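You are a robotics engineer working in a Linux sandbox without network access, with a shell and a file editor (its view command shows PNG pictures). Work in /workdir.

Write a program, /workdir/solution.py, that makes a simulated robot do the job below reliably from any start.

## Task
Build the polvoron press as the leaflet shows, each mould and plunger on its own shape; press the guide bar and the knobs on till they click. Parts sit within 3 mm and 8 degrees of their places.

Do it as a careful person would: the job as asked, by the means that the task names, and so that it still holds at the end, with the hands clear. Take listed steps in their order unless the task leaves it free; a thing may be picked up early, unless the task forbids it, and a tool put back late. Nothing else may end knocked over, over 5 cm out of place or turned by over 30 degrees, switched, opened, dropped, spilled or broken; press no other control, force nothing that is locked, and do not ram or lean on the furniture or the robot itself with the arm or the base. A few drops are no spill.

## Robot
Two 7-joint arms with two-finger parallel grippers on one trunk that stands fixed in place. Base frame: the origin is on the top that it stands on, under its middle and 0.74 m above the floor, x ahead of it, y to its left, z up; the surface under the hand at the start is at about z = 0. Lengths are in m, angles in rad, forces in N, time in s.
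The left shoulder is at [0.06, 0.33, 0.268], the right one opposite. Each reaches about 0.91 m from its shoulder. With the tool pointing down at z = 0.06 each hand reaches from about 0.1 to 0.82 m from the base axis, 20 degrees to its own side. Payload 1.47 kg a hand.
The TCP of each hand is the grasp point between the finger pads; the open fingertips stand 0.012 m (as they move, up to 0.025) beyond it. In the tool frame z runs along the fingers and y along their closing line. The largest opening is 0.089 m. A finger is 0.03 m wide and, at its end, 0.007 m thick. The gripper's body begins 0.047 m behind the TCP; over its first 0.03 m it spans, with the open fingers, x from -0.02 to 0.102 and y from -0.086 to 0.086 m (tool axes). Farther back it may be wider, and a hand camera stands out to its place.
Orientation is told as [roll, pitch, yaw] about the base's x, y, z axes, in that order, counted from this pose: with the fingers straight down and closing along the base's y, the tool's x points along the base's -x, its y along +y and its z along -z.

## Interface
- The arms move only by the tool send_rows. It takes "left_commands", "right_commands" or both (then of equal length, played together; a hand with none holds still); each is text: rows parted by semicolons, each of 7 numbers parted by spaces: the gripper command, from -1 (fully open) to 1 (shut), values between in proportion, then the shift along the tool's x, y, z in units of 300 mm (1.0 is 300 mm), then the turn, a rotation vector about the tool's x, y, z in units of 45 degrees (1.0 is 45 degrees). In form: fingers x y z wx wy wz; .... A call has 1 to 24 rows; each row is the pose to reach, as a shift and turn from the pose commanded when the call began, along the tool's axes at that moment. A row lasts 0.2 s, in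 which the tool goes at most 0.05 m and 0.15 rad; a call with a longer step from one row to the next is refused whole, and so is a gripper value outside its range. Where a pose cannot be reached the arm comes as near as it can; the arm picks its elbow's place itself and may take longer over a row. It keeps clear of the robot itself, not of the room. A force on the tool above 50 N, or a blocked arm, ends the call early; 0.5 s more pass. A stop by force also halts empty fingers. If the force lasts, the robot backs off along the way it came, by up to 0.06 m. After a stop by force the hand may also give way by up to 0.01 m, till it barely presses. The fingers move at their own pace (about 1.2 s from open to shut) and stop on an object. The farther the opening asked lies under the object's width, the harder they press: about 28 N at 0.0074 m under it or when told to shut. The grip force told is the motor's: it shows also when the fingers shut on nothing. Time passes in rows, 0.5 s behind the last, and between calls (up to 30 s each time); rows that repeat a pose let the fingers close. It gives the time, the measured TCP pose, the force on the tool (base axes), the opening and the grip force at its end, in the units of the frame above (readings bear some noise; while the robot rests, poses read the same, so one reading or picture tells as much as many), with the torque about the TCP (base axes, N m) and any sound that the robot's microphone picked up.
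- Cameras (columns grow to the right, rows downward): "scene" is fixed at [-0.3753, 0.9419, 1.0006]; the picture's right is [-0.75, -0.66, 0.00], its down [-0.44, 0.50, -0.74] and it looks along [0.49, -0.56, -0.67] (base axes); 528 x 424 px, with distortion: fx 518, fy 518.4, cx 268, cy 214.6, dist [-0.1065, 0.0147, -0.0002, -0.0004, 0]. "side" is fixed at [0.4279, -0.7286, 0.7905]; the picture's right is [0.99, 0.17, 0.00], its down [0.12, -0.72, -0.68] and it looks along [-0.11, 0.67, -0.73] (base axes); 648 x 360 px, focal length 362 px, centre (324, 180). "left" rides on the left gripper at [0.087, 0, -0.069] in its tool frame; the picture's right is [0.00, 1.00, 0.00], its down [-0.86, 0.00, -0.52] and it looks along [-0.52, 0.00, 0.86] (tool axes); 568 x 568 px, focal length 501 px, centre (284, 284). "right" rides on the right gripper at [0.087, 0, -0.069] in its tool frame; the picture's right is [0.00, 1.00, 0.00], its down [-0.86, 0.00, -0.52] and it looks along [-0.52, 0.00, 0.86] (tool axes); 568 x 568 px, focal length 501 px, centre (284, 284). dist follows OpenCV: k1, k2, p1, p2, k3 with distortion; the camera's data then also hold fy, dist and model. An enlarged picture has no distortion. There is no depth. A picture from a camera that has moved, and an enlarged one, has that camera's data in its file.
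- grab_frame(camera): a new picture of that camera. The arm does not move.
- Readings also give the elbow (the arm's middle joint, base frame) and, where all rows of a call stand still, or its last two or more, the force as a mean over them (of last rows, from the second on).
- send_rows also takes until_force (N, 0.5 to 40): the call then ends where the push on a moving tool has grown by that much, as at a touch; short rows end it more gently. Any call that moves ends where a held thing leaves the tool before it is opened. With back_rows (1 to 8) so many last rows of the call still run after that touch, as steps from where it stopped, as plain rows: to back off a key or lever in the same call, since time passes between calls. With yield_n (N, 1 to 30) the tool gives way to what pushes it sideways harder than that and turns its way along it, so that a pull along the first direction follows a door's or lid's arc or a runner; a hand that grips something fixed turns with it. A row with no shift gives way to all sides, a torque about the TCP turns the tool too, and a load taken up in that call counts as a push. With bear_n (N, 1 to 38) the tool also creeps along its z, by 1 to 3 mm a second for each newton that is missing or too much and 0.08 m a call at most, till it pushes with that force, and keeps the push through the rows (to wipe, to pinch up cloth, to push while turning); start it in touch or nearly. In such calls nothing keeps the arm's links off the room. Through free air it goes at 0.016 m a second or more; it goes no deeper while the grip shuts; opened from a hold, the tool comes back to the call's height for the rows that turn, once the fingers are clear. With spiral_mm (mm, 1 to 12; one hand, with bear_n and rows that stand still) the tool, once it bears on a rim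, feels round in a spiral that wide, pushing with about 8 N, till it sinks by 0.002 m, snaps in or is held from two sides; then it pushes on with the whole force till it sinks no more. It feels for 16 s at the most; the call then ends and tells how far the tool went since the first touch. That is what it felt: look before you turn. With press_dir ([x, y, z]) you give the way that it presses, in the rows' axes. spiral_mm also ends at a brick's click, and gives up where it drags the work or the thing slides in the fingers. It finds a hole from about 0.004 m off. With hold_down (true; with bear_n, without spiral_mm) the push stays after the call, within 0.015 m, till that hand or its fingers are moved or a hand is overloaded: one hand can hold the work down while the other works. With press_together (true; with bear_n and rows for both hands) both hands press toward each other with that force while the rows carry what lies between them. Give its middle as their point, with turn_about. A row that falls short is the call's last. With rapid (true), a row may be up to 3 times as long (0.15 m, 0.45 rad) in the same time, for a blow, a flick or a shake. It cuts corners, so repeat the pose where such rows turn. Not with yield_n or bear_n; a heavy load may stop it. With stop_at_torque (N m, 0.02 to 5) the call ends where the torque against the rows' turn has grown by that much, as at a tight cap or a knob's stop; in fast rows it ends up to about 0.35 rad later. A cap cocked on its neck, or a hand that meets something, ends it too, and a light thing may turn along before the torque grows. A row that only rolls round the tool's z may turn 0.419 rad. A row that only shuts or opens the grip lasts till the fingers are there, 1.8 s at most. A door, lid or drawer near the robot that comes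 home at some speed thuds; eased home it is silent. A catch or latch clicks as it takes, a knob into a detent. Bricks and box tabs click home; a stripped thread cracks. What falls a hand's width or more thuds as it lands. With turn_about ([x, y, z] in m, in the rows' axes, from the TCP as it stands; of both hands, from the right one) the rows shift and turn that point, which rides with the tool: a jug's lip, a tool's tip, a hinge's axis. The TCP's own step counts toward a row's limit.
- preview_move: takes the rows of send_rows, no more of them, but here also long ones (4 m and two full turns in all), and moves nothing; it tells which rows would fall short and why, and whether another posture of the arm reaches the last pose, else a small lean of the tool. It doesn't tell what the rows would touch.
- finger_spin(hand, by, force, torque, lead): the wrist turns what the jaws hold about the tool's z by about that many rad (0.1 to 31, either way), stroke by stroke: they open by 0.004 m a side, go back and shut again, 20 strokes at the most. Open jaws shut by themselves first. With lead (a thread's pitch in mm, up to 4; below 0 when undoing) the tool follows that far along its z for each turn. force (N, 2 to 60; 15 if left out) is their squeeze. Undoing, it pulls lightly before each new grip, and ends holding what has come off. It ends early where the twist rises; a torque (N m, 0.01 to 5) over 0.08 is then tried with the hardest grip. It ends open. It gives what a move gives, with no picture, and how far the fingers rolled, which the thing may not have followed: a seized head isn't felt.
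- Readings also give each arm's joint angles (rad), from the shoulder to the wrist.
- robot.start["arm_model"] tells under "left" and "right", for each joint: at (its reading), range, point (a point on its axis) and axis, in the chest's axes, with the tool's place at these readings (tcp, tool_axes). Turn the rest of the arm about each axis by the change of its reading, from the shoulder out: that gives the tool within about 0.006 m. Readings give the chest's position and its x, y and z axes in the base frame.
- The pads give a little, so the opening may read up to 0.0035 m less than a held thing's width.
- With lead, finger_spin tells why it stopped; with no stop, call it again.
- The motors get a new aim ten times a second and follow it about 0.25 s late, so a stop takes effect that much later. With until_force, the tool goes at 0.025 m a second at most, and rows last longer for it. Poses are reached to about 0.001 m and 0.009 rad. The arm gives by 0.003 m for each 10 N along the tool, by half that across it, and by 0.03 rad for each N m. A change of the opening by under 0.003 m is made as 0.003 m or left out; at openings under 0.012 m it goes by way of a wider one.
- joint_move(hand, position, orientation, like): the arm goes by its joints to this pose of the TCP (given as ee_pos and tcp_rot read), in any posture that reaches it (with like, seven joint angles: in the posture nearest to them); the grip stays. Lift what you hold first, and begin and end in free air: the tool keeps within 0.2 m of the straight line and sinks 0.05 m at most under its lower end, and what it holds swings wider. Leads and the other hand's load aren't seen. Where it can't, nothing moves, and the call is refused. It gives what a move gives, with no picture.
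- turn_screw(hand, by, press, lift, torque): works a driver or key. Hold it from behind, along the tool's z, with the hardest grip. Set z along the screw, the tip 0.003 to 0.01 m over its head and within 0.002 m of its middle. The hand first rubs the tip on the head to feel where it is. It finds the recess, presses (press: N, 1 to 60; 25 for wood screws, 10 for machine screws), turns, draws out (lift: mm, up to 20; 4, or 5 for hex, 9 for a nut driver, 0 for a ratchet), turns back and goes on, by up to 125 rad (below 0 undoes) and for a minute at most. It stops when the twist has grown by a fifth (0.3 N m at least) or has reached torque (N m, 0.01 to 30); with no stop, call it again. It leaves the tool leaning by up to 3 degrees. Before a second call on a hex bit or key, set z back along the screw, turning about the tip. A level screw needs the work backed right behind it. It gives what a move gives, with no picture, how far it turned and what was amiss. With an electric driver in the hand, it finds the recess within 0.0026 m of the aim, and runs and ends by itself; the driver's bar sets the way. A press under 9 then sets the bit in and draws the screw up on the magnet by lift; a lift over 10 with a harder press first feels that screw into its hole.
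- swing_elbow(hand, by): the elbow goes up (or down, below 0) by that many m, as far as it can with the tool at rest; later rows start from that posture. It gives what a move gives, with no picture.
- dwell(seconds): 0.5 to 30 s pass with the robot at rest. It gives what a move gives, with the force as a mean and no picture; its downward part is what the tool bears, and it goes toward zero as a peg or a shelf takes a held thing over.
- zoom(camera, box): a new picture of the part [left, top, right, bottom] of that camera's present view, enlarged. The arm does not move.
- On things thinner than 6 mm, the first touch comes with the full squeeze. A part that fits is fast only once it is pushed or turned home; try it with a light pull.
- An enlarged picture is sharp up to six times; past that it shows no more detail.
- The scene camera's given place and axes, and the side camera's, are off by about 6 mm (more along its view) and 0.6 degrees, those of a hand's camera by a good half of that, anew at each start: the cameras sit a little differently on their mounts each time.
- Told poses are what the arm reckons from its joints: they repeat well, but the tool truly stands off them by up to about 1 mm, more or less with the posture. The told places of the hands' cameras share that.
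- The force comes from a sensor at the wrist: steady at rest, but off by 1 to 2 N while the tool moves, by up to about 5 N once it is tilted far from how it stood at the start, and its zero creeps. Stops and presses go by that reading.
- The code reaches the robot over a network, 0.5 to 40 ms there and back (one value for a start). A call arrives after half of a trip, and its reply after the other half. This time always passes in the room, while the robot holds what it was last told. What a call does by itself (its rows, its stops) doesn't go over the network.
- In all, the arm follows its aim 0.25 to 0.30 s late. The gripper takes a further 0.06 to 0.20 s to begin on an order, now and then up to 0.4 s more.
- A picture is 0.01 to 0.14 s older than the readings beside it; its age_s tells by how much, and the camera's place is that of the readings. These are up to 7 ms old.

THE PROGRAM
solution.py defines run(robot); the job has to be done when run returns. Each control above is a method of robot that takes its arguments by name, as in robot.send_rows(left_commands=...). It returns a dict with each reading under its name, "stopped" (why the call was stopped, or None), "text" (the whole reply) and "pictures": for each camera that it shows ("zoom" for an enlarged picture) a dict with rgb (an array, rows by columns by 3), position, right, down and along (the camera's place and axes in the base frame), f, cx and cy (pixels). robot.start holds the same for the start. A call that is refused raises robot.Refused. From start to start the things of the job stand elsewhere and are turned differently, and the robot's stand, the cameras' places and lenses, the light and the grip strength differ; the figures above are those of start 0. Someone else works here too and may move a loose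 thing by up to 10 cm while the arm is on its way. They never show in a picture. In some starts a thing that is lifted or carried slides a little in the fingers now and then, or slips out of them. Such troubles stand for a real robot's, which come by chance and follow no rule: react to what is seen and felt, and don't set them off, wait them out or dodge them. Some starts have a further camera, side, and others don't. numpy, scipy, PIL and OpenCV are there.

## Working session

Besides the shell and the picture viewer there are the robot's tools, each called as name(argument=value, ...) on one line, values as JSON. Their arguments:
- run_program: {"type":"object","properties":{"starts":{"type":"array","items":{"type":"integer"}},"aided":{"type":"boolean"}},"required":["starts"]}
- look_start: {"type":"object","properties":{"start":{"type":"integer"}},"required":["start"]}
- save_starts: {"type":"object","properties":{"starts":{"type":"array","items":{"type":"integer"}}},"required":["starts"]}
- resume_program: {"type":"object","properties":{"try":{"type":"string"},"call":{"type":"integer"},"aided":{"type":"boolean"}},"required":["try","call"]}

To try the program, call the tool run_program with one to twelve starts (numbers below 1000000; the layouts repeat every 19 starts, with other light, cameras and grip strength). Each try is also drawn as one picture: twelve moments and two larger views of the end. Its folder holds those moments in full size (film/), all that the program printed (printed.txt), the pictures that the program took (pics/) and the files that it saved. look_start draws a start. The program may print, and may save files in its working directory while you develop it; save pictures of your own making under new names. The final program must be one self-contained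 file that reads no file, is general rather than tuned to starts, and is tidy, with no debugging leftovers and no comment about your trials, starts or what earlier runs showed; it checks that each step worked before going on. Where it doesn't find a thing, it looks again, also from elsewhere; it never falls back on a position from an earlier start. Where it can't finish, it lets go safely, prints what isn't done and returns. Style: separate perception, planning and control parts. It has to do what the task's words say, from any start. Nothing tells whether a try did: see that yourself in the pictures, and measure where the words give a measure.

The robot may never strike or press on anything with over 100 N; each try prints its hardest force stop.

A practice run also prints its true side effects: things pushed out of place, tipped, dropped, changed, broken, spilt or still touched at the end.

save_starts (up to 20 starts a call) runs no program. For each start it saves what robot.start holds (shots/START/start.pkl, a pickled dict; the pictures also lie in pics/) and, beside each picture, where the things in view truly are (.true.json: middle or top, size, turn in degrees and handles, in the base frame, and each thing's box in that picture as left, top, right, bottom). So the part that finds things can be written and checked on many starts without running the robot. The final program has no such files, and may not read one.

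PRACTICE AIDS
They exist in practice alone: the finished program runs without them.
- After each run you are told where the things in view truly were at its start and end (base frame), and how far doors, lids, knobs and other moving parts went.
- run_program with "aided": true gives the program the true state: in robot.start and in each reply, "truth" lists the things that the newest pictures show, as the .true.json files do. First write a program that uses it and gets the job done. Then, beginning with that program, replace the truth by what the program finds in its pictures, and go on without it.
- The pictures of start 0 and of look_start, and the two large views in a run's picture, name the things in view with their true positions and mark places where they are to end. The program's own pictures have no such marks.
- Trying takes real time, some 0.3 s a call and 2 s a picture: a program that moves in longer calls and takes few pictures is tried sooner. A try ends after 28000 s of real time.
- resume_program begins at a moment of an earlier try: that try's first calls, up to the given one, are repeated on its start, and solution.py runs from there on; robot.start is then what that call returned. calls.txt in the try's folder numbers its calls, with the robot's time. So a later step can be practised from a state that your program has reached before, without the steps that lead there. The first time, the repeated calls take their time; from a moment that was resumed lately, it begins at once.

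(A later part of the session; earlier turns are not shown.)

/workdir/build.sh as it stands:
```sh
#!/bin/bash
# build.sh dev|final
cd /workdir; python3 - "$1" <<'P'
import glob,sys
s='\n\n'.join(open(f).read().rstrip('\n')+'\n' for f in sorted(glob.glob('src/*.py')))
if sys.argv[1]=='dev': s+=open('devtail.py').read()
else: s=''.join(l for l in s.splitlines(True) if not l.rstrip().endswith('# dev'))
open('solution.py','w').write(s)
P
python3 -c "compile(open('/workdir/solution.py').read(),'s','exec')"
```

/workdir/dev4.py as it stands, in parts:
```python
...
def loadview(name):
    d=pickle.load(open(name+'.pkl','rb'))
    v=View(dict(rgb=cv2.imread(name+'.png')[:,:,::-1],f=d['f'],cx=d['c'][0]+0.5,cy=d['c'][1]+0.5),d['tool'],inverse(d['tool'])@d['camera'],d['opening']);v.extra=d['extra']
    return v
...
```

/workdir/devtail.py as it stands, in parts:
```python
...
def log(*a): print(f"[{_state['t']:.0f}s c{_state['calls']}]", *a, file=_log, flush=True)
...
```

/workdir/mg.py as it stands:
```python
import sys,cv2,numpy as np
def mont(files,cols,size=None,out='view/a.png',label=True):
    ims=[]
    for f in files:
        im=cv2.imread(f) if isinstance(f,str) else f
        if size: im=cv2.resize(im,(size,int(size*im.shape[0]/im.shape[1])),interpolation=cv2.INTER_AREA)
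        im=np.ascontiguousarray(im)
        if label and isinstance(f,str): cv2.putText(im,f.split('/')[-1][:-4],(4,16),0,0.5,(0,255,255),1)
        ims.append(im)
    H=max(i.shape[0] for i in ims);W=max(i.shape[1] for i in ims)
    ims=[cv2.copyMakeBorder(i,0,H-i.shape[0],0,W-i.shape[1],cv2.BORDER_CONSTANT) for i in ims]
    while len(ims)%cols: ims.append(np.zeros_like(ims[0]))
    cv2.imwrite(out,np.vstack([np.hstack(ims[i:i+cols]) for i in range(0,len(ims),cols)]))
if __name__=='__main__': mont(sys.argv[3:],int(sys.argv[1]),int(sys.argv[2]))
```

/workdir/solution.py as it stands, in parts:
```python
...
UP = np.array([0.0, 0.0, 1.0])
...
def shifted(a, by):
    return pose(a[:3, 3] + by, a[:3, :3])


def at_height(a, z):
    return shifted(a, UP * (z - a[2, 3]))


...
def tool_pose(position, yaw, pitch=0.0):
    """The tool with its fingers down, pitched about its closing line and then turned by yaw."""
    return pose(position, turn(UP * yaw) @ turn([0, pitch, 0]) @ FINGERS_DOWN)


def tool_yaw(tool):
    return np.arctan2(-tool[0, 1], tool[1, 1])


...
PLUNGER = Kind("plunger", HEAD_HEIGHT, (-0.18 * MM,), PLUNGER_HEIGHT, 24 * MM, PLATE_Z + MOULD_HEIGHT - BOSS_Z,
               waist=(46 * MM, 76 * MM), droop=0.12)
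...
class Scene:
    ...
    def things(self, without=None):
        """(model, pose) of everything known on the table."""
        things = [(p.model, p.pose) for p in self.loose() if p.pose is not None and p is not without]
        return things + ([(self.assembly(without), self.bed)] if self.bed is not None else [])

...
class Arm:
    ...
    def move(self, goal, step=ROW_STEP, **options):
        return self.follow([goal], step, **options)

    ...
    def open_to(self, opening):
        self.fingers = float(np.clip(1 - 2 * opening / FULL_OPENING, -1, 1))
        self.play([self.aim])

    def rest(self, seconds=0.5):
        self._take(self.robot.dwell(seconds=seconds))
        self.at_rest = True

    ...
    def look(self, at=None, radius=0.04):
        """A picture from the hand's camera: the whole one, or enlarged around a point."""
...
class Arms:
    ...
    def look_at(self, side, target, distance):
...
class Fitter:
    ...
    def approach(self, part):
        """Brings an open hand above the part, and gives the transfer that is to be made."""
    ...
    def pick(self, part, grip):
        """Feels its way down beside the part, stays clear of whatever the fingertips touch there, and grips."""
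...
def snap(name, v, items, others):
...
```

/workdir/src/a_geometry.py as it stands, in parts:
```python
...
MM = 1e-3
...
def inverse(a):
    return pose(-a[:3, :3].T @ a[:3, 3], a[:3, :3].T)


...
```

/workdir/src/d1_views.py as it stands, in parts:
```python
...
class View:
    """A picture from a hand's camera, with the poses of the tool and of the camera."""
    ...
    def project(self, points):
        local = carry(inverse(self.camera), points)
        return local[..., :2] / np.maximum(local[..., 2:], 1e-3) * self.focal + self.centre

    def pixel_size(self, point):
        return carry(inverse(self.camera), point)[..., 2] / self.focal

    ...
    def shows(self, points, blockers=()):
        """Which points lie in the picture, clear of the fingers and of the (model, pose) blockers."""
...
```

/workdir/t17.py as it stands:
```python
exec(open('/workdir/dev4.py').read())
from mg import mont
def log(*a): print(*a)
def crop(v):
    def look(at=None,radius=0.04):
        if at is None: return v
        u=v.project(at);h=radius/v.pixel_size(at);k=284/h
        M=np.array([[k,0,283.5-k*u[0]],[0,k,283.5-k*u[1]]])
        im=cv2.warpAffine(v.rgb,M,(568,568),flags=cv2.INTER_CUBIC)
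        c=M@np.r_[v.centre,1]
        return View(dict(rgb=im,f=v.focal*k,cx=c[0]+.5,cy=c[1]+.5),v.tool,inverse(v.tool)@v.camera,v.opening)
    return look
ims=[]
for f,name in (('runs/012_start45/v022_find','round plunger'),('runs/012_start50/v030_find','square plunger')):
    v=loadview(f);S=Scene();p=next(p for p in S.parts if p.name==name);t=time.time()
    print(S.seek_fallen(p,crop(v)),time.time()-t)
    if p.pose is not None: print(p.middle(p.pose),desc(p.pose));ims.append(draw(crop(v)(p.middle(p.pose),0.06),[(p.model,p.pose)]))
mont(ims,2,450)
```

```bash
cd /workdir; cat > ex.sh <<'E'
for d in "$@"; do echo "== $d"; grep -E "EXP|set down|by joints|REFUSED| stop " $d/log.txt | grep -v "push on the tool\|changed by as much" | sed 's/array//g; s/  */ /g; s/EXP found //; s/^\[[0-9]*s /[/' | cut -c1-150; done
E
bash ex.sh runs/013_start57 runs/013_start60
```

```text
== runs/013_start57
[c97] triangular mould True (355.2 119.3 -0.5 y25.4 t0.9) [355.09 119.46 11.49] truth (([353., 116., 12.]), 180, 97)
[c125] square mould True (171.3 271.7 16.5 y46.6 t98.3) [183.16 271.83 14.71] truth (([336., 95., 21.]), 47, 125)
[c125] EXP SETBACK square mould there is no way to take it
[c136] square mould True (169.9 310.0 31.2 y44.8 t86.8) [181.87 310.12 31.87] truth (([336., 95., 21.]), 47, 136)
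[c146] EXP SETBACK square mould it is not where it was
[c158] square mould True (173.2 288.0 19.9 y35.1 t100.8) [184.95 288.1 17.64] truth (([336., 95., 21.]), 47, 158)
[c164] EXP SETBACK square mould it is not where it was
[c176] square mould True (171.8 390.7 25.4 y81.0 t99.9) [183.61 390.79 23.3 ] truth (([336., 95., 21.]), 47, 176)
[c176] EXP SETBACK square mould there is no way to take it
[c205] six-sided plunger True (362.4 -175.3 9.3 y51.0 t0.2) [ 362.44 -175.43 48.34] truth (([ 427., -303., 14.]), 99, 205)
[c235] oval plunger True (144.5 -127.2 1.3 y45.6 t0.1) [ 144.37 -127.19 40.37] truth (([ 145., -127., 39.]), 0, 235)
[c267] yellow knob True (556.5 202.7 23.1 y70.4 t99.8) [559.18 211.66 21.49] truth (([414., 349., 16.]), 90, 267)
[c272] EXP SETBACK yellow knob it is not where it was
[c286] yellow knob True (510.6 239.0 26.5 y0.6 t85.4) [520.09 239.14 27.28] truth (([414., 349., 16.]), 90, 286)
[c291] EXP SETBACK yellow knob it is not where it was
[c305] yellow knob True (552.5 135.5 5.1 y-11.2 t81.1) [561.63 133.45 6.56] truth (([414., 349., 16.]), 90, 305)
[c314] EXP SETBACK yellow knob it is not where it was
[c329] yellow knob True (552.8 161.2 20.9 y-9.3 t84.8) [562.08 159.27 21.77] truth (([414., 349., 16.]), 90, 329)
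[c338] EXP SETBACK yellow knob it is not where it was
[c362] purple knob True (379.5 438.5 15.1 y-6.3 t1.1) [379.51 438.29 24.57] truth (([381., 438., 23.]), 0, 362)
[c403] red knob True (413.9 -193.2 14.5 y-90.2 t104.2) [ 413.9 -202.43 12.14] truth (([494., 292., 16.]), 90, 403)
[c403] EXP SETBACK red knob there is no way to take it
[c464] red knob True (433.5 -447.1 1.5 y90.1 t80.3) [ 433.55 -437.69 3.12] truth (([494., 292., 16.]), 90, 464)
[c471] EXP SETBACK red knob it is not where it was
[c486] red knob True (469.3 -449.1 18.0 y79.9 t90.0) [ 469.31 -439.65 18.02] truth (([494., 292., 16.]), 90, 486)
[c498] EXP SETBACK red knob the hand did not get to it
[c511] red knob True (293.7 -448.0 15.3 y99.7 t89.9) [ 293.74 -438.53 15.3 ] truth (([494., 292., 16.]), 90, 511)
[c516] EXP SETBACK red knob it is not where it was
[c596] REFUSED joint_move it found no way there; nothing moved
[c605] REFUSED joint_move it found no way there; nothing moved
[c694] REFUSED joint_move it found no way there; nothing moved
[c699] REFUSED joint_move it found no way there; nothing moved
[c718] green knob False False False truth (([238., 347., 16.]), 90, 718)
== runs/013_start60
[c101] triangular mould True (273.2 122.8 3.1 y79.4 t0.2) [273.26 122.88 15.11] truth (([276., 126., 16.]), 0, 101)
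[c131] square mould True (487.3 125.4 -7.4 y139.5 t1.8) [487.63 125.49 4.56] truth (([409., 102., 22.]), 90, 131)
[c161] oval plunger True (266.6 -341.5 15.9 y-82.9 t96.3) [ 272.23 -379.94 11.65] truth (([ 274., -380., 13.]), 97, 161)
[c180] set down (248.6 -314.1 4.5 y-119.9 t0.6) [ 1.1 -2. -0.8]
[c194] oval plunger True (248.4 -313.5 7.1 y-121.1 t0.1) [ 248.35 -313.41 46.18] truth (([ 250., -313., 43.]), 0, 194)
[c222] six-sided plunger True (305.3 -339.0 7.2 y94.3 t0.3) [ 305.51 -338.98 46.23] truth (([ 306., -339., 43.]), 0, 222)
[c304] REFUSED joint_move it found no way there; nothing moved
[c379] REFUSED joint_move it found no way there; nothing moved
[c392] purple knob False False False truth (([488., 222., 16.]), 90, 392)
[c393] EXP SETBACK green knob the hand did not get to it
[c432] yellow knob True (478.8 300.4 4.4 y-0.1 t1.2) [478.66 300.51 13.93] truth (([479., 300., 14.]), 0, 432)
[c458] red knob True (411.8 288.7 11.0 y9.0 t175.2) [412.62 288.72 1.57] truth (([412., 289., 14.]), 180, 458)
[c483] set down (347.6 283.7 19.1 y30.2 t90.0) [0.6 0.3 0.7]
[c495] red knob True (505.2 225.0 14.6 y179.7 t111.7) [496.42 224.89 11.05] truth (([348., 287., 16.]), 89, 495)
[c495] EXP SETBACK red knob there is no way to take it
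[c503] red knob True (583.3 -5.4 11.9 y-102.6 t176.6) [582.95 -4.98 2.37] truth (([348., 287., 16.]), 89, 503)
[c503] EXP SETBACK red knob there is no way to take it
[c517] red knob True (425.4 110.5 16.6 y4.7 t93.5) [434.84 111.12 15.99] truth (([348., 287., 16.]), 89, 517)
[c522] EXP SETBACK red knob it is not where it was
```

```bash
cd /workdir; cat > t19.py <<'E'
exec(open('/workdir/t17.py').read().split('ims=[]')[0])
import re,os
def cases(d):
    """(first find view, name, truth centre, tilt) of each search"""
    out=[];n=0;finds=sorted(glob.glob(d+'/v*_find.png'))
    ts={f:os.path.getmtime(f) for f in finds}
    return finds
ims=[]
for d,items in (('runs/013_start57',[(353,116,12),(336,95,21),(427,-303,14),(414,349,16),(494,292,16),(238,347,16)]),('runs/013_start60',[(409,102,22),(488,222,16),(412,289,14),(348,287,16)]),('runs/013_start64',[(428,-21,14),(372,606,25)])):
    vs=[loadview(f[:-4]) for f in sorted(glob.glob(d+'/v*_find.png'))]
    for c in items:
        c=np.array(c)*MM
        ok=[v for v in vs if v.shows(c+np.array([[0.03,0.03,0],[-0.03,-0.03,0],[0.03,-0.03,0],[-0.03,0.03,0]])).all()]
        v=ok[-1] if c[0]!=0.412 else [v for v in ok if abs(v.project(c)-284).max()<30][0]
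        ims.append(cv2.resize(crop(v)(c,0.055).rgb[:,:,::-1],(300,300),interpolation=cv2.INTER_AREA))
mont(ims,4)
E
python3 t19.py; ls runs/013_start60/pics | wc -l; ls runs/013_start60/pics | tail -4; bash ex.sh runs/013_start64 | grep -v SETB | head -12
```

```text
448
571_zoom.json
571_zoom.png
572_right.json
572_right.png
== runs/013_start64
[c100] REFUSED joint_move it found no way there; nothing moved
[c155] round mould True (484.8 483.4 4.3 y9.7 t0.1) [484.78 483.46 16.27] truth (([485., 484., 16.]), 0, 155)
[c184] six-sided mould True (173.0 473.9 25.0 y43.7 t96.6) [184.87 473.95 23.59] truth (([372., 606., 25.]), 149, 184)
[c202] six-sided mould True (171.7 588.5 12.6 y21.0 t86.8) [183.65 588.55 13.24] truth (([372., 606., 25.]), 149, 202)
[c225] six-sided mould True (171.8 479.6 8.8 y49.1 t87.0) [183.8 479.6 9.45] truth (([372., 606., 25.]), 149, 225)
[c247] six-sided mould True (171.7 478.5 10.9 y44.9 t96.5) [183.57 478.51 9.59] truth (([372., 606., 25.]), 149, 247)
[c284] six-sided plunger True (497.2 -101.1 5.7 y44.1 t0.0) [ 497.19 -101.06 44.74] truth (([ 497., -100., 43.]), 0, 284)
[c314] triangular plunger True (451.0 -23.4 18.2 y-106.2 t96.3) [413.81 -12.36 13.96] truth (([412., -15., 10.]), 96, 314)
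[c337] triangular plunger True (451.4 -23.6 17.9 y-106.7 t96.3) [414.18 -12.59 13.64] truth (([412., -15., 10.]), 96, 337)
[c356] stop send_rows stopped in row 3 (right hand): the held thing left the tool; the commanded pose is now the measured one
[c425] triangular plunger True (512.2 -434.2 24.0 y-123.1 t106.0) [ 512.03 -396.7 13.24] truth (([428., -21., 14.]), 89, 425)
```

View /workdir/view/a.png

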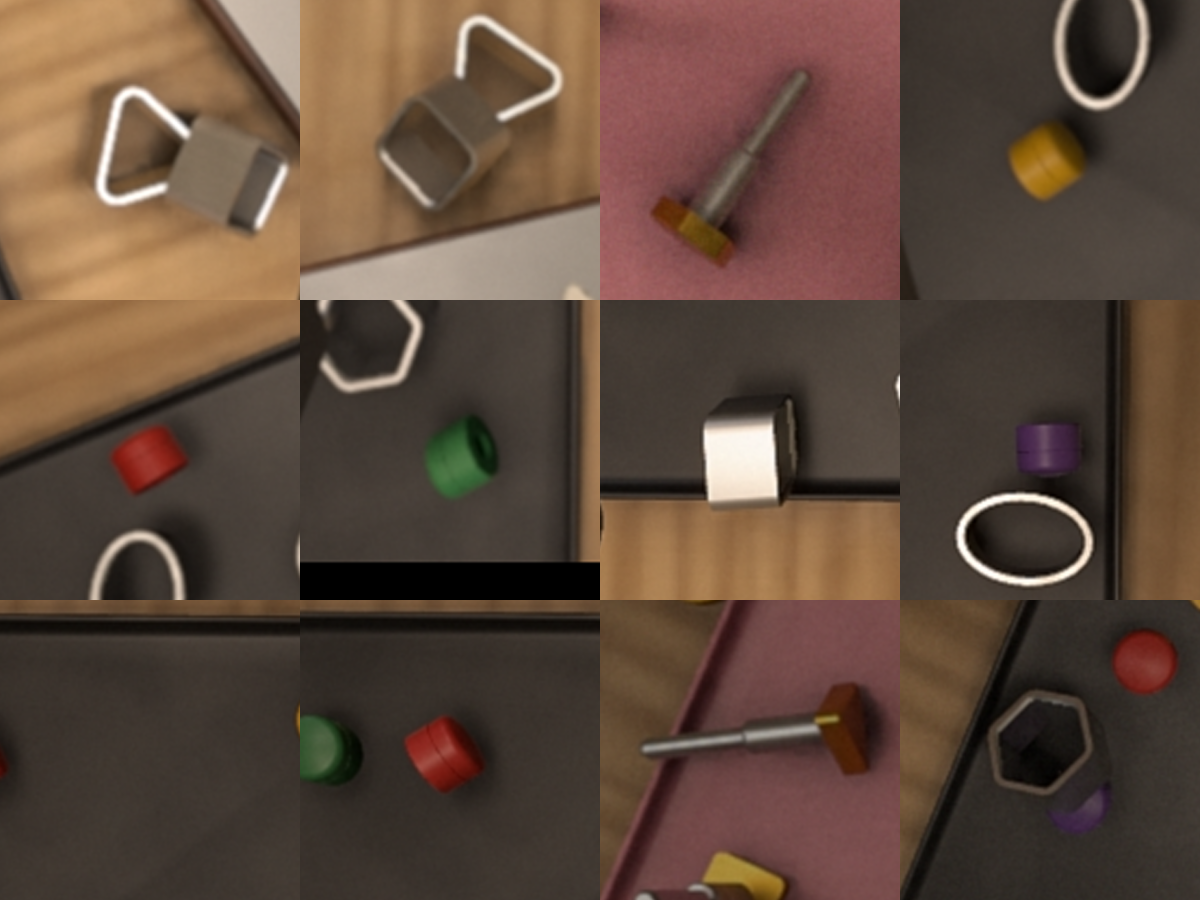

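```bash
cd /workdir; cat > exp_data.py <<'E'

def experiment(scene, arms, scout, fitter):
    import random
    rnd = random.Random(int(scene.bed[1, 3] * 1e6))
    known = {p.name: p.pose for p in scene.parts}
    for part in rnd.sample(scene.parts[:5], 4) + rnd.sample(scene.parts[5:10], 4) + rnd.sample(scene.parts[11:], 5):
        try:
            transfer = fitter.approach(part); load = fitter.pick(part, transfer.grip); arm = fitter.arm
            arm.move(shifted(arm.aim, UP * 0.1))
            tool = tool_pose(arm.aim[:3, 3], tool_yaw(arm.aim), rnd.uniform(0.85, 1.1))
            arm.move(tool); arm.move(at_height(tool, rnd.uniform(0.055, 0.075) + (0.015 if part.kind is PLUNGER else 0)))
            arm.open_to(0.06); arm.rest(1.0); arm.move(at_height(tool, 0.2))
        except Setback as e: log('EXP SETBACK', part.name, e)
    y0 = scene.bed[1, 3]; things = {}
    for i, (side, x, y) in enumerate((('left', 0.38, y0 + 0.3), ('left', 0.25, y0 + 0.33), ('right', 0.38, y0 - 0.27), ('right', 0.25, y0 - 0.3))):
        if not arms.look_at(side, np.array([x, y, 0]), 0.42): continue
        arm = arms.working; v = arm.look(); snap('wide%d' % i, v, [], [])
        big = np.zeros((568 * 3, 568 * 3, 3), np.uint8)
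        for a in range(3):
            for b in range(3):
                r = arm.robot.zoom(camera=side, box=[a * 189, b * 189, a * 189 + 189, b * 189 + 189]); p = r['pictures']['zoom']
                for t in r.get('truth') or []: things[t['name']] = t
                k = 3 * v.focal / p['f']; c = np.array([p['cx'], p['cy']]) - 0.5
                M = np.c_[np.eye(2) * k, (v.centre + 0.5) * 3 - 0.5 - k * c]
                cv2.warpAffine(np.ascontiguousarray(p['rgb']), M, big.shape[:2], big, cv2.INTER_CUBIC, cv2.BORDER_TRANSPARENT)
        cv2.imwrite('big%d.png' % i, big[:, :, ::-1])
    pickle.dump(dict(things=things, known=known, bed=scene.bed), open('things.pkl', 'wb'))
    scene.parts[:] = []
E
./build.sh dev; cat exp_data.py >> solution.py; python3 mg.py 4 350 $(ls runs/013_start60/v*_fallen.png | sed -n '3,4p') $(ls runs/013_start60/v*_line.png | tail -2) $(ls runs/013_start64/v*_fallen_d.jpg | tail -4); sed -n '/c314/,/c360/p' runs/013_start64/log.txt | grep -v fallen | cut -c1-170
```

```text
[331s c314] EXP found triangular plunger True (451.0 -23.4 18.2 y-106.2 t96.3) [413.81 -12.36  13.96] truth (array([412., -15.,  10.]), 96, 314)
[331s c314] plan triangular plunger right 8.23 (451.0 -23.4 18.2 y-106.2 t96.3) 163.0 -120.0 pitch [ 0.9  -0.78] (430.0 -21.6 3.7 y-30.0 t0.0)
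[347s c319]   confirm 0.73 (451.0 -23.4 17.8 y-106.1 t96.2)
[350s c322]   confirm 0.79 (451.0 -23.5 16.6 y-106.5 t96.2)
[354s c324]    stop send_rows stopped in row 8 (right hand): the force on the tool changed by as much as was asked; the commanded pose now l
[354s c324]   down [0.   0.   8.39] [-0.06  1.17 -0.74] [-0.8  0.3  1.8]
[354s c325] EXP SETBACK triangular plunger the fingers did not get it squarely
[361s c337] EXP found triangular plunger True (451.4 -23.6 17.9 y-106.7 t96.3) [414.18 -12.59  13.64] truth (array([412., -15.,  10.]), 96, 337)
[361s c337] plan triangular plunger right 9.68 (451.4 -23.6 17.9 y-106.7 t96.3) -17.0 -60.0 pitch [0.5  0.49] (449.4 -55.2 16.5 y-150.0 t96.9)
[377s c341]   confirm 0.77 (451.2 -23.6 14.1 y-106.5 t96.1)
[380s c344]   confirm 0.76 (451.1 -23.7 14.8 y-106.1 t95.8)
[383s c346]    stop send_rows stopped in row 8 (right hand): the force on the tool changed by as much as was asked; the commanded pose now l
[383s c346]   down [0.   0.   6.56] [-0.19  0.84 -0.74] [-0.4 -1.2  0.9]
[385s c348]   grip 0.0076 0.008 27.5 [-0.6  0.1 -0.1]
[389s c352]     held 0.91 18 (-0.1 -0.8 0.3 y-0.3 t0.9)
[393s c354]    stop send_rows stopped in row 10 (right hand): the force on the tool changed by as much as was asked; the commanded pose now 
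[395s c355] EXP SETBACK triangular plunger it slipped out of the fingers
[396s c356]    stop send_rows stopped in row 3 (right hand): the held thing left the tool; the commanded pose is now the measured one
[396s c356]    * send_rows {'stopped in row 3 (right hand)': 'the held thing left the tool; the commanded pose is now the measured one'}
[401s c369]     identify blue knob 0.47 True (585.5 42.7 3.3 y0.0 t0.0)
[401s c370]     identify triangular plunger 0.46 True (451.8 -56.5 1.5 y89.8 t0.0)
[401s c371]     identify blue knob 0.4 True (436.2 -5.9 2.5 y0.0 t0.0)
[401s c372]     identify triangular plunger 0.31 True (425.9 -209.3 3.1 y89.5 t0.0)
[416s c385]     identify six-sided plunger 0.22 True (207.9 -207.3 2.9 y0.4 t0.0)
[430s c398]     identify blue knob 0.42 True (493.4 452.3 2.3 y-0.0 t0.0)
[430s c399]     identify square plunger 0.36 True (230.9 364.4 2.1 y0.1 t0.0)
[445s c413]     identify triangular plunger 0.44 True (435.9 -2.2 1.7 y60.1 t0.0)
[445s c414]     identify square plunger 0.48 True (594.8 30.1 2.8 y1.8 t0.0)
[461s c425] EXP found triangular plunger True (512.2 -434.2 24.0 y-123.1 t106.0) [ 512.03 -396.7    13.24] truth (array([428., -21.,  14.]), 89, 425)
[461s c425] plan triangular plunger right 5.09 (512.2 -434.2 24.0 y-123.1 t106.0) -90.0 123.0 pitch [-0.5   1.35] (430.0 -21.6 3.7 y90.0 t0.0)
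[478s c431]   confirm 0.27 (504.0 -432.7 19.8 y-129.5 t119.2)
[478s c432] EXP SETBACK triangular plunger it is not where it was
[484s c444] EXP found triangular plunger True (448.6 -260.3 23.0 y-111.7 t89.9) [ 448.81 -221.25   23.01] truth (array([428., -21.,  14.]), 89, 444)
[484s c444] plan triangular plunger right 2.94 (448.6 -260.3 23.0 y-111.7 t89.9) -90.0 111.0 pitch [-0.4   1.17] (430.0 -21.6 3.7 y90.0 t0.0)
[499s c450]   confirm 0.5 (443.4 -257.4 19.5 y-120.6 t89.4)
[499s c451] EXP SETBACK triangular plunger it is not where it was
[499s c451] plan green knob left 1.13 (297.8 590.4 -0.4 y-0.0 t0.0) -0.0 -85.0 pitch [-0. -0.] (280.0 127.7 93.8 y-85.2 t0.1)
[508s c457]   confirm 0.99 (299.2 587.4 2.2 y-0.0 t0.0)
[510s c460]   confirm 0.93 (300.2 587.6 2.5 y-0.0 t0.0)
[513s c462]    stop send_rows stopped in row 7 (left hand): the force on the tool changed by as much as was asked; the commanded pose now li
[513s c462]   down [0. 0. 0.] [ 0.04  1.25 -2.11] [ 0.6 -1.   0.7]
[515s c464]   grip 0.0239 0.0237 27.6 [ 0.9 -1.   0. ]
[520s c468]    MOVED green knob [286. 587.  81.] [294. 556.  16.] tilt 90
[528s c479]     identify green knob 0.5 True (292.7 558.2 10.0 y-0.0 t0.0)
[541s c496] EXP found green knob True (289.1 548.7 13.3 y3.5 t23.8) [291.61 551.66  22.03] truth (array([292., 557.,  16.]), 90, 496)
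[541s c496] plan green knob left 0.14 (289.1 548.7 13.3 y3.5 t23.8) -104.0 170.0 pitch [-0.36 -0.  ] (280.0 127.7 93.8 y-85.2 t0.1)
[552s c501]   confirm 0.54 (291.2 553.7 3.5 y6.0 t17.0)
[552s c502] EXP SETBACK green knob it is not where it was
[557s c512]     identify square plunger 0.39 True (294.6 559.7 6.2 y78.6 t0.0)
[590s c548]     identify green knob 0.55 True (291.6 553.4 3.8 y0.0 t0.0)
[610s c562] REFUSED joint_move it found no way there; nothing moved
[614s c571]     identify green knob 0.46 True (291.1 557.6 7.2 y-0.0 t0.0)
[633s c589]     identify six-sided plunger 0.98 True (497.5 -102.3 4.2 y43.8 t0.1)
[633s c590]     identify square plunger 0.35 True (191.2 -236.5 -6.5 y13.8 t0.0)
[633s c591]     identify square plunger 0.33 True (474.2 -166.7 -7.1 y13.8 t0.0)
[633s c592]     identify square plunger 0.3 True (453.1 -172.0 -7.1 y13.8 t0.0)
[633s c593]     identify square plunger 0.31 True (207.5 -232.4 -7.0 y13.7 t0.0)
[633s c594]     identify triangular plunger 0.26 True (270.5 -223.2 1.5 y13.7 t0.0)
[633s c595]     identify triangular plunger 0.26 True (283.6 -220.3 3.0 y13.9 t0.0)
[633s c598]   confirm 1.0 (331.8 -206.8 14.7 y-166.2 t1.0)
[644s c603]     identify oval mould 0.97 True (465.6 426.1 4.7 y169.0 t0.0)
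[644s c604]     identify round mould 0.96 True (484.2 483.7 4.7 y0.0 t0.0)
[644s c605]     identify square mould 0.95 True (210.5 348.1 -0.1 y30.1 t0.0)
[644s c606]     identify triangular mould 0.97 True (440.1 330.2 0.2 y110.6 t0.0)
[644s c607]     identify blue knob 0.36 True (498.1 454.5 5.3 y-0.0 t0.0)
[644s c608]     identify triangular plunger 0.46 True (226.0 370.7 2.5 y57.1 t0.0)
[644s c609]     identify blue knob 0.36 True (499.7 400.0 2.3 y-0.0 t0.0)
[644s c610]     identify blue knob 0.34 True (198.1 374.5 3.5 y0.0 t0.0)
[655s c616]     identify oval plunger 0.65 False (118.7 -10.2 2.3 y138.3 t0.0)
[655s c617]     identify square plunger 0.95 True (373.7 -37.4 4.8 y88.4 t0.1)
[655s c618]     identify square plunger 0.93 True (373.7 -37.4 4.8 y-1.5 t0.0)
[655s c619]     identify round plunger 0.99 True (483.5 27.3 0.4 y-0.0 t0.1)
[655s c620]     identify square plunger 0.56 False (596.4 37.8 0.8 y1.0 t0.0)
[655s c621]     identify round plunger 0.25 False (464.1 -173.1 3.0 y-0.0 t0.0)
[655s c622]     identify square plunger 0.23 False (457.4 -177.8 4.1 y49.5 t0.0)
[655s c623]     identify oval plunger 0.99 False (114.1 -10.3 -1.5 y139.5 t0.0)
[655s c624]     identify triangular plunger 0.43 True (436.3 -2.2 2.2 y60.0 t0.0)
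[655s c625]     identify six-sided plunger 0.18 True (270.0 -234.7 3.7 y21.4 t0.0)
[671s c634]     identify yellow knob 1.0 True (467.7 588.2 1.0 y-0.0 t0.0)
[671s c635]     identify red knob 0.99 True (419.2 587.0 0.6 y-0.0 t0.0)
[671s c636]     identify blue knob 0.98 True (128.4 642.5 -4.7 y-0.0 t0.0)
[671s c637]     identify green knob 0.53 True (291.8 553.6 6.8 y-0.0 t0.0)
[671s c638]     identify oval plunger 0.49 True (377.8 617.1 0.9 y42.0 t0.0)
[671s c639]     identify square plunger 0.39 True (491.2 401.5 4.8 y88.6 t0.0)
[671s c640]     identify blue knob 0.29 True (205.0 367.2 3.2 y-0.0 t0.0)
[671s c641]     identify square plunger 0.28 True (235.1 366.6 3.0 y0.0 t0.0)
[671s c642]     identify oval plunger 0.3 True (499.5 446.5 2.6 y153.4 t0.0)
[681s c647]     identify oval plunger 0.93 True (114.5 -9.6 0.7 y139.6 t0.0)
[681s c648]     identify square plunger 0.24 False (240.3 359.2 3.6 y0.2 t0.0)
[681s c649]     identify square plunger 0.46 True (-22.1 5.9 2.1 y90.0 t0.0)
[681s c650]     identify blue knob 0.51 True (8.7 7.7 3.2 y-0.0 t0.0)
[692s c656] REFUSED joint_move it found no way there; nothing moved
[697s c661]     identify green knob 0.47 True (291.5 557.6 4.5 y0.0 t0.0)
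[697s c662]     identify oval plunger 0.24 True (206.2 365.1 0.7 y120.3 t0.0)
[697s c663]     identify square plunger 0.53 False (231.8 366.1 3.2 y0.1 t0.0)
[697s c664]     identify triangular plunger 0.48 True (404.9 625.7 5.6 y60.4 t0.0)
[703s c669]     identify blue knob 0.66 True (292.5 -441.7 5.1 y-0.0 t0.0)
[708s c674]     identify triangular plunger 0.42 True (595.3 8.3 1.8 y91.4 t0.0)
[708s c675]     identify square plunger 0.47 True (550.9 334.1 6.7 y21.0 t0.0)
[708s c676]     identify triangular plunger 0.38 True (572.0 314.9 4.5 y76.4 t0.0)
[714s c681]     identify triangular plunger 0.39 True (553.1 22.9 -0.0 y30.6 t0.0)
[714s c682]     identify triangular plunger 0.51 False (584.0 57.7 3.6 y32.5 t0.0)
[714s c683]     identify triangular plunger 0.28 True (436.8 -5.3 4.2 y58.8 t0.0)
[714s c684]     identify triangular plunger 0.41 True (443.7 -47.4 1.9 y29.8 t0.0)
[714s c684] EXP found green knob False False False truth (array([292., 557.,  16.]), 90, 684)
[714s c684] plan yellow knob left 1.09 (467.7 588.2 1.0 y-0.0 t0.0) 180.0 110.0 pitch [ 0. -0.] (331.8 132.0 93.7 y-70.2 t0.1)
[724s c689]   confirm 1.0 (465.9 587.8 3.4 y-0.0 t0.0)
[726s c692]   confirm 0.97 (465.5 587.7 3.6 y-0.0 t0.0)
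[730s c694]   down [0. 0. 0.] [ 0.    0.   -3.11] [ 0.  -1.2  0. ]
[732s c696]   grip 0.0239 0.0237 27.7 [ 0.3 -1.4 -0.2]
[736s c700]    MOVED red knob [419. 587.  14.] [415. 587.  14.] tilt 0
[736s c700]    MOVED yellow knob [478. 589.  87.] [453. 574.  14.] tilt 178
[745s c716] EXP found yellow knob True (452.7 573.0 29.7 y130.6 t174.6) [452.36 572.2   20.25] truth (array([453., 573.,  14.]), 180, 716)
[745s c716] EXP SETBACK yellow knob there is no way to take it
[758s c730] EXP found yellow knob True (452.5 572.7 29.4 y144.9 t176.6) [452.73 573.25  19.87] truth (array([453., 573.,  14.]), 180, 730)
[758s c730] EXP SETBACK yellow knob there is no way to take it
[771s c744] EXP found yellow knob True (452.6 572.7 29.7 y1.9 t176.3) [451.96 572.73  20.21] truth (array([453., 573.,  14.]), 180, 744)
[771s c744] EXP SETBACK yellow knob there is no way to take it
[784s c758] EXP found yellow knob True (452.7 572.7 11.4 y152.0 t176.6) [452.81 573.28   1.91] truth (array([453., 573.,  14.]), 180, 758)
[784s c758] EXP SETBACK yellow knob there is no way to take it
```

View /workdir/view/a.png

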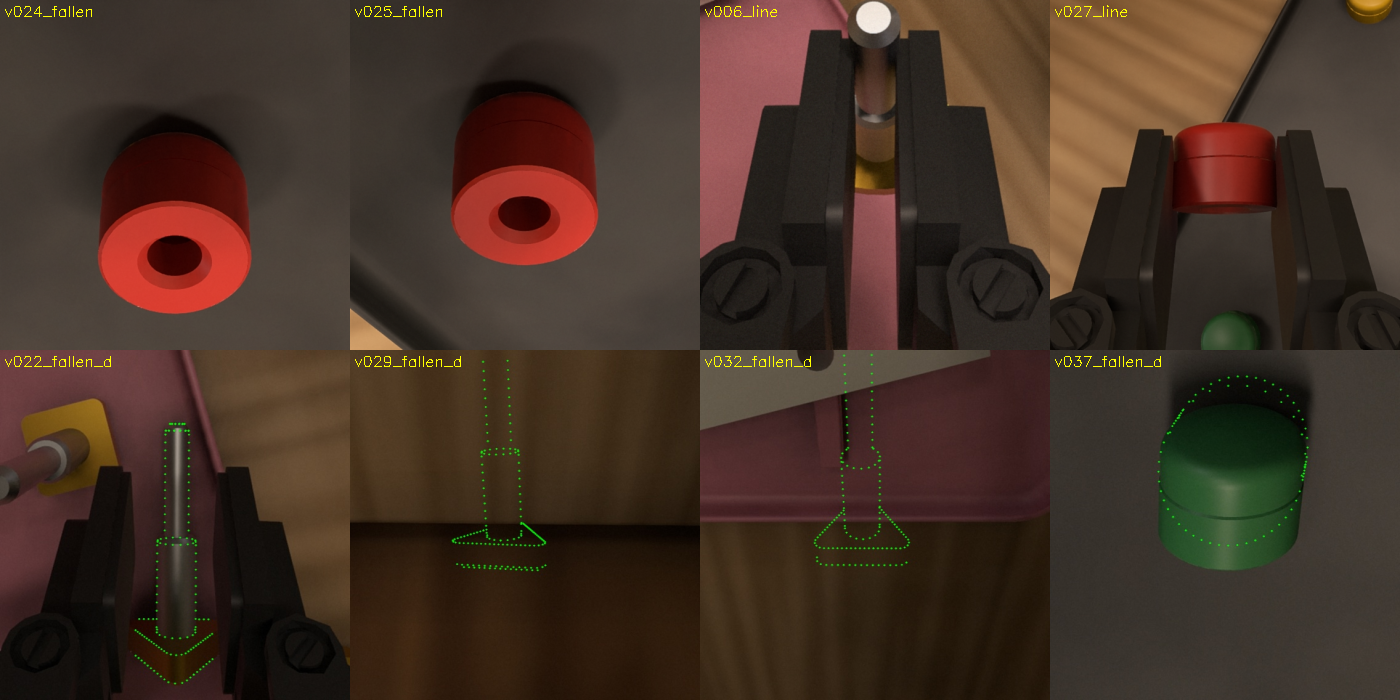

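run_program(starts=[58,62,66,70], aided=true)

```text
start 58: the program ran to its end; ended at 363 s after 336 calls; force stops 0; side effects: none; picture: runs/014_start58/film.png
truly, at the start (base frame, m): press bed middle [0.348, -0.128, 0.055], turned -9.0 degrees; round mould middle [0.491, 0.143, 0.016], turned 74.0 degrees; round plunger middle [0.493, -0.455, 0.043], turned -31.0 degrees; square mould middle [0.228, 0.071, 0.016], turned 168.0 degrees; square plunger middle [0.471, -0.339, 0.043], turned -27.0 degrees; oval mould middle [0.376, 0.01, 0.012], turned -105.0 degrees; oval plunger middle [0.234, -0.493, 0.043], turned 53.0 degrees; triangular mould middle [0.242, -0.007, 0.012], turned -44.0 degrees; triangular plunger middle [0.338, -0.475, 0.043], turned 78.0 degrees; six-sided mould middle [0.31, 0.067, 0.016], turned 88.0 degrees; six-sided plunger middle [0.212, -0.295, 0.039], turned -68.0 degrees; red knob middle [0.411, 0.238, 0.014], turned -90.0 degrees; blue knob middle [0.256, 0.213, 0.014], turned -147.0 degrees; yellow knob middle [0.467, 0.238, 0.014], turned -90.0 degrees; green knob middle [0.299, 0.238, 0.014], turned -90.0 degrees; purple knob middle [0.355, 0.238, 0.014], turned -90.0 degrees
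truly, at the end (base frame, m): press bed middle [0.348, -0.128, 0.055], turned -9.0 degrees; round mould middle [0.489, 0.13, 0.016], turned 87.0 degrees; round plunger middle [0.473, -0.436, 0.014], turned 68.0 degrees; square mould middle [0.259, 0.11, 0.022], turned -118.0 degrees; square plunger middle [0.477, -0.351, 0.019], turned -92.0 degrees; oval mould middle [0.376, 0.01, 0.012], turned -105.0 degrees; oval plunger middle [0.246, -0.476, 0.013], turned -115.0 degrees; triangular mould middle [0.188, -0.008, 0.012], turned 38.0 degrees; triangular plunger middle [0.338, -0.475, 0.043], turned 78.0 degrees; six-sided mould middle [0.347, 0.054, 0.016], turned 62.0 degrees; six-sided plunger middle [0.31, -0.189, 0.021], turned -38.0 degrees; red knob middle [0.411, 0.238, 0.014], turned -90.0 degrees; blue knob middle [0.283, 0.195, 0.014], turned -143.0 degrees; yellow knob middle [0.449, 0.254, 0.014], turned 179.0 degrees; green knob middle [0.315, 0.151, 0.016], turned -170.0 degrees; purple knob middle [0.34, 0.18, 0.014], turned -95.0 degrees

start 62: the program ran to its end; ended at 351 s after 333 calls; force stops 0; side effects: none; picture: runs/014_start62/film.png
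truly, at the start (base frame, m): press bed middle [0.345, -0.026, 0.055], turned -27.0 degrees; round mould middle [0.326, 0.194, 0.016], turned -34.0 degrees; round plunger middle [0.429, -0.202, 0.039], turned -178.0 degrees; square mould middle [0.237, 0.166, 0.016], turned 16.0 degrees; square plunger middle [0.246, -0.204, 0.039], turned 80.0 degrees; oval mould middle [0.439, 0.251, 0.016], turned -35.0 degrees; oval plunger middle [0.29, -0.342, 0.043], turned 69.0 degrees; triangular mould middle [0.397, 0.183, 0.016], turned -17.0 degrees; triangular plunger middle [0.438, -0.341, 0.043], turned 171.0 degrees; six-sided mould middle [0.264, 0.276, 0.016], turned -139.0 degrees; six-sided plunger middle [0.497, -0.223, 0.039], turned -151.0 degrees; red knob middle [0.411, 0.338, 0.014], turned -90.0 degrees; blue knob middle [0.225, 0.361, 0.014], turned 14.0 degrees; yellow knob middle [0.467, 0.338, 0.014], turned -90.0 degrees; green knob middle [0.299, 0.338, 0.014], turned -90.0 degrees; purple knob middle [0.355, 0.338, 0.014], turned -90.0 degrees
truly, at the end (base frame, m): press bed middle [0.345, -0.026, 0.055], turned -27.0 degrees; round mould middle [0.326, 0.194, 0.016], turned -34.0 degrees; round plunger middle [0.343, -0.197, 0.01], turned 54.0 degrees; square mould middle [0.272, 0.175, 0.016], turned 26.0 degrees; square plunger middle [0.356, -0.088, 0.023], turned 127.0 degrees; oval mould middle [0.416, 0.215, 0.016], turned -37.0 degrees; oval plunger middle [0.3, -0.354, 0.013], turned -45.0 degrees; triangular mould middle [0.379, 0.159, 0.016], turned 2.0 degrees; triangular plunger middle [0.438, -0.341, 0.043], turned 171.0 degrees; six-sided mould middle [0.239, 0.294, 0.016], turned -137.0 degrees; six-sided plunger middle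 [0.425, -0.141, 0.01], turned -127.0 degrees; red knob middle [0.438, 0.332, 0.014], turned -122.0 degrees; blue knob middle [0.347, 0.351, 0.014], turned -39.0 degrees; yellow knob middle [0.468, 0.339, 0.014], turned -132.0 degrees; green knob middle [0.256, 0.267, 0.016], turned 118.0 degrees; purple knob middle [0.386, 0.329, 0.014], turned -10.0 degrees

start 66: the program ran to its end; ended at 375 s after 347 calls; force stops 0; side effects: none; picture: runs/014_start66/film.png
truly, at the start (base frame, m): press bed middle [0.351, -0.125, 0.055], turned -5.0 degrees; round mould middle [0.32, 0.205, 0.016], turned 174.0 degrees; round plunger middle [0.455, -0.248, 0.039], turned -132.0 degrees; square mould middle [0.24, 0.107, 0.016], turned -42.0 degrees; square plunger middle [0.488, -0.351, 0.043], turned -38.0 degrees; oval mould middle [0.245, 0.193, 0.016], turned -32.0 degrees; oval plunger middle [0.281, -0.365, 0.043], turned 56.0 degrees; triangular mould middle [0.444, 0.032, 0.012], turned 169.0 degrees; triangular plunger middle [0.469, -0.438, 0.043], turned -132.0 degrees; six-sided mould middle [0.36, 0.134, 0.016], turned -52.0 degrees; six-sided plunger middle [0.39, -0.334, 0.043], turned 39.0 degrees; red knob middle [0.411, 0.288, 0.014], turned -90.0 degrees; blue knob middle [0.117, 0.232, 0.01], turned 137.0 degrees; yellow knob middle [0.467, 0.288, 0.014], turned -90.0 degrees; green knob middle [0.299, 0.288, 0.014], turned -90.0 degrees; purple knob middle [0.355, 0.288, 0.014], turned -90.0 degrees
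truly, at the end (base frame, m): press bed middle [0.351, -0.125, 0.055], turned -5.0 degrees; round mould middle [0.302, 0.209, 0.016], turned 24.0 degrees; round plunger middle [0.455, -0.248, 0.039], turned -132.0 degrees; square mould middle [0.362, 0.121, 0.022], turned 176.0 degrees; square plunger middle [0.467, -0.35, 0.013], turned -124.0 degrees; oval mould middle [0.27, 0.242, 0.016], turned -27.0 degrees; oval plunger middle [0.349, -0.336, 0.013], turned -141.0 degrees; triangular mould middle [0.444, 0.032, 0.012], turned 169.0 degrees; triangular plunger middle [0.449, -0.419, 0.016], turned -83.0 degrees; six-sided mould middle [0.455, 0.124, 0.016], turned -47.0 degrees; six-sided plunger middle [0.43, -0.333, 0.043], turned 56.0 degrees; red knob middle [0.371, 0.246, 0.014], turned 0.0 degrees; blue knob middle [0.174, 0.181, 0.01], turned 134.0 degrees; yellow knob middle [0.483, 0.322, 0.016], turned 58.0 degrees; green knob middle [0.284, 0.288, 0.014], turned -146.0 degrees; purple knob middle [0.351, 0.339, 0.023], turned -90.0 degrees

start 70: the program ran to its end; ended at 370 s after 337 calls; force stops 1, the hardest at 54 N; side effects: none; picture: runs/014_start70/film.png
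truly, at the start (base frame, m): press bed middle [0.371, -0.1, 0.055], turned -95.0 degrees; round mould middle [0.455, 0.135, 0.016], turned -90.0 degrees; round plunger middle [0.224, -0.244, 0.039], turned 58.0 degrees; square mould middle [0.233, 0.039, 0.012], turned -54.0 degrees; square plunger middle [0.47, -0.424, 0.043], turned 24.0 degrees; oval mould middle [0.225, 0.154, 0.016], turned 105.0 degrees; oval plunger middle [0.24, -0.384, 0.043], turned 134.0 degrees; triangular mould middle [0.327, 0.12, 0.016], turned -171.0 degrees; triangular plunger middle [0.466, -0.33, 0.043], turned 0.0 degrees; six-sided mould middle [0.394, 0.108, 0.016], turned -32.0 degrees; six-sided plunger middle [0.302, -0.368, 0.043], turned 27.0 degrees; red knob middle [0.411, 0.288, 0.014], turned -90.0 degrees; blue knob middle [0.234, 0.299, 0.014], turned 65.0 degrees; yellow knob middle [0.467, 0.288, 0.014], turned -90.0 degrees; green knob middle [0.299, 0.288, 0.014], turned -90.0 degrees; purple knob middle [0.355, 0.288, 0.014], turned -90.0 degrees
truly, at the end (base frame, m): press bed middle [0.371, -0.1, 0.055], turned -95.0 degrees; round mould middle [0.449, 0.189, 0.016], turned 133.0 degrees; round plunger middle [0.21, -0.269, 0.039], turned 58.0 degrees; square mould middle [0.233, 0.039, 0.012], turned -54.0 degrees; square plunger middle [0.47, -0.424, 0.043], turned 24.0 degrees; oval mould middle [0.271, 0.168, 0.016], turned 114.0 degrees; oval plunger middle [0.309, -0.428, 0.013], turned -32.0 degrees; triangular mould middle [0.316, 0.098, 0.021], turned 158.0 degrees; triangular plunger middle [0.46, -0.345, 0.016], turned -8.0 degrees; six-sided mould middle [0.415, 0.132, 0.023], turned 112.0 degrees; six-sided plunger middle [0.379, -0.346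, 0.014], turned -161.0 degrees; red knob middle [0.408, 0.286, 0.014], turned 58.0 degrees; blue knob middle [0.241, 0.295, 0.016], turned 73.0 degrees; yellow knob middle [0.468, 0.311, 0.014], turned 89.0 degrees; green knob middle [0.337, 0.325, 0.016], turned -84.0 degrees; purple knob middle [0.355, 0.288, 0.014], turned -90.0 degrees
```

```bash
cd /workdir; cat > t20.py <<'E'
exec(open('/workdir/dev4.py').read())
from mg import mont
def looker(v,big):
    def look(at=None,radius=0.04):
        if at is None: return v
        u=v.project(at);h=np.clip(radius/v.pixel_size(at),48,283);u=np.clip(u,h,567-h);k=284/h
        M=np.array([[k/3,0,283.5-k*u[0]-k/3],[0,k/3,283.5-k*u[1]-k/3]])
        im=cv2.warpAffine(big,M,(568,568),flags=cv2.INTER_CUBIC)
        c=283.5+k*(v.centre-u)
        return View(dict(rgb=im,f=v.focal*k,cx=c[0]+.5,cy=c[1]+.5),v.tool,inverse(v.tool)@v.camera,v.opening)
    return look
def data():
    for d in sorted(glob.glob('runs/014_start*')):
        T=pickle.load(open(d+'/things.pkl','rb'))
        for f in sorted(glob.glob(d+'/v*_wide?.png')):
            v=loadview(f[:-4]);yield d[-2:]+'/'+f[-5],T,v,looker(v,np.ascontiguousarray(cv2.imread(d+'/big'+f[-5]+'.png')[:,:,::-1]))
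def inview(v,c,r=0.03): return v.shows(np.array(c)+np.array([[r,r,0],[-r,-r,0],[r,-r,0],[-r,r,0]])).all()
if __name__=='__main__':
    ims=[];seen=set()
    for n,T,v,look in data():
        for name,t in T['things'].items():
            if 'mould' in name and inview(v,t['centre']) and (n[:2],name) not in seen and (t.get('tilt',0)>10 or n[:2]=='62'):
                seen.add((n[:2],name));im=cv2.resize(look(np.array(t['centre']),0.03).rgb[:,:,::-1],(280,280),interpolation=cv2.INTER_AREA)
                cv2.putText(im,f"{n} t{t.get('tilt')}",(4,16),0,0.6,(0,255,255),1);ims.append(im)
    mont(ims,5)
    print([ (n[:2],k[:3]+k.split()[1][0],t.get('tilt')) for n,T,v,l in data() if n[-1]=='0' for k,t in T['things'].items() if t.get('tilt',0)>10])
E
python3 t20.py; grep -h "stop .*limit" runs/014_start70/log.txt | cut -c1-200; grep -B4 "stop .*limit" runs/014_start70/log.txt | head -4 | cut -c1-150
```

```text
[('58', 'roup', 100), ('58', 'squm', 90), ('58', 'squp', 90), ('58', 'ovap', 97), ('58', 'sixm', 180), ('58', 'sixp', 81), ('58', 'yelk', 180), ('58', 'grek', 90), ('62', 'roup', 100), ('62', 'squp', 82), ('62', 'ovap', 97), ('62', 'sixp', 99), ('62', 'bluk', 180), ('62', 'yelk', 180), ('62', 'grek', 90), ('62', 'purk', 180), ('66', 'roum', 180), ('66', 'squm', 90), ('66', 'squp', 98), ('66', 'ovap', 97), ('66', 'trip', 96), ('66', 'yelk', 90), ('66', 'grek', 180), ('70', 'roum', 180), ('70', 'ovap', 97), ('70', 'trim', 19), ('70', 'trip', 96), ('70', 'sixm', 90), ('70', 'sixp', 99), ('70', 'redk', 180), ('70', 'bluk', 90), ('70', 'yelk', 180), ('70', 'grek', 90)]
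[159s c141]    stop send_rows stopped in row 2 (right hand): the force on the tool passed its limit at 54 N (the readings are from after the
[147s c131]   confirm 0.99 (394.9 107.4 4.4 y27.3 t0.0)
[149s c134]   confirm 0.99 (394.7 107.2 4.4 y27.2 t0.0)
[152s c136]   down [0. 0. 0.] [ 0.    0.   -3.88] [ 0.  -0.4  0.1]
[155s c138]   grip 0.0368 0.0371 27.4 [0.2 0.  0.1]
```

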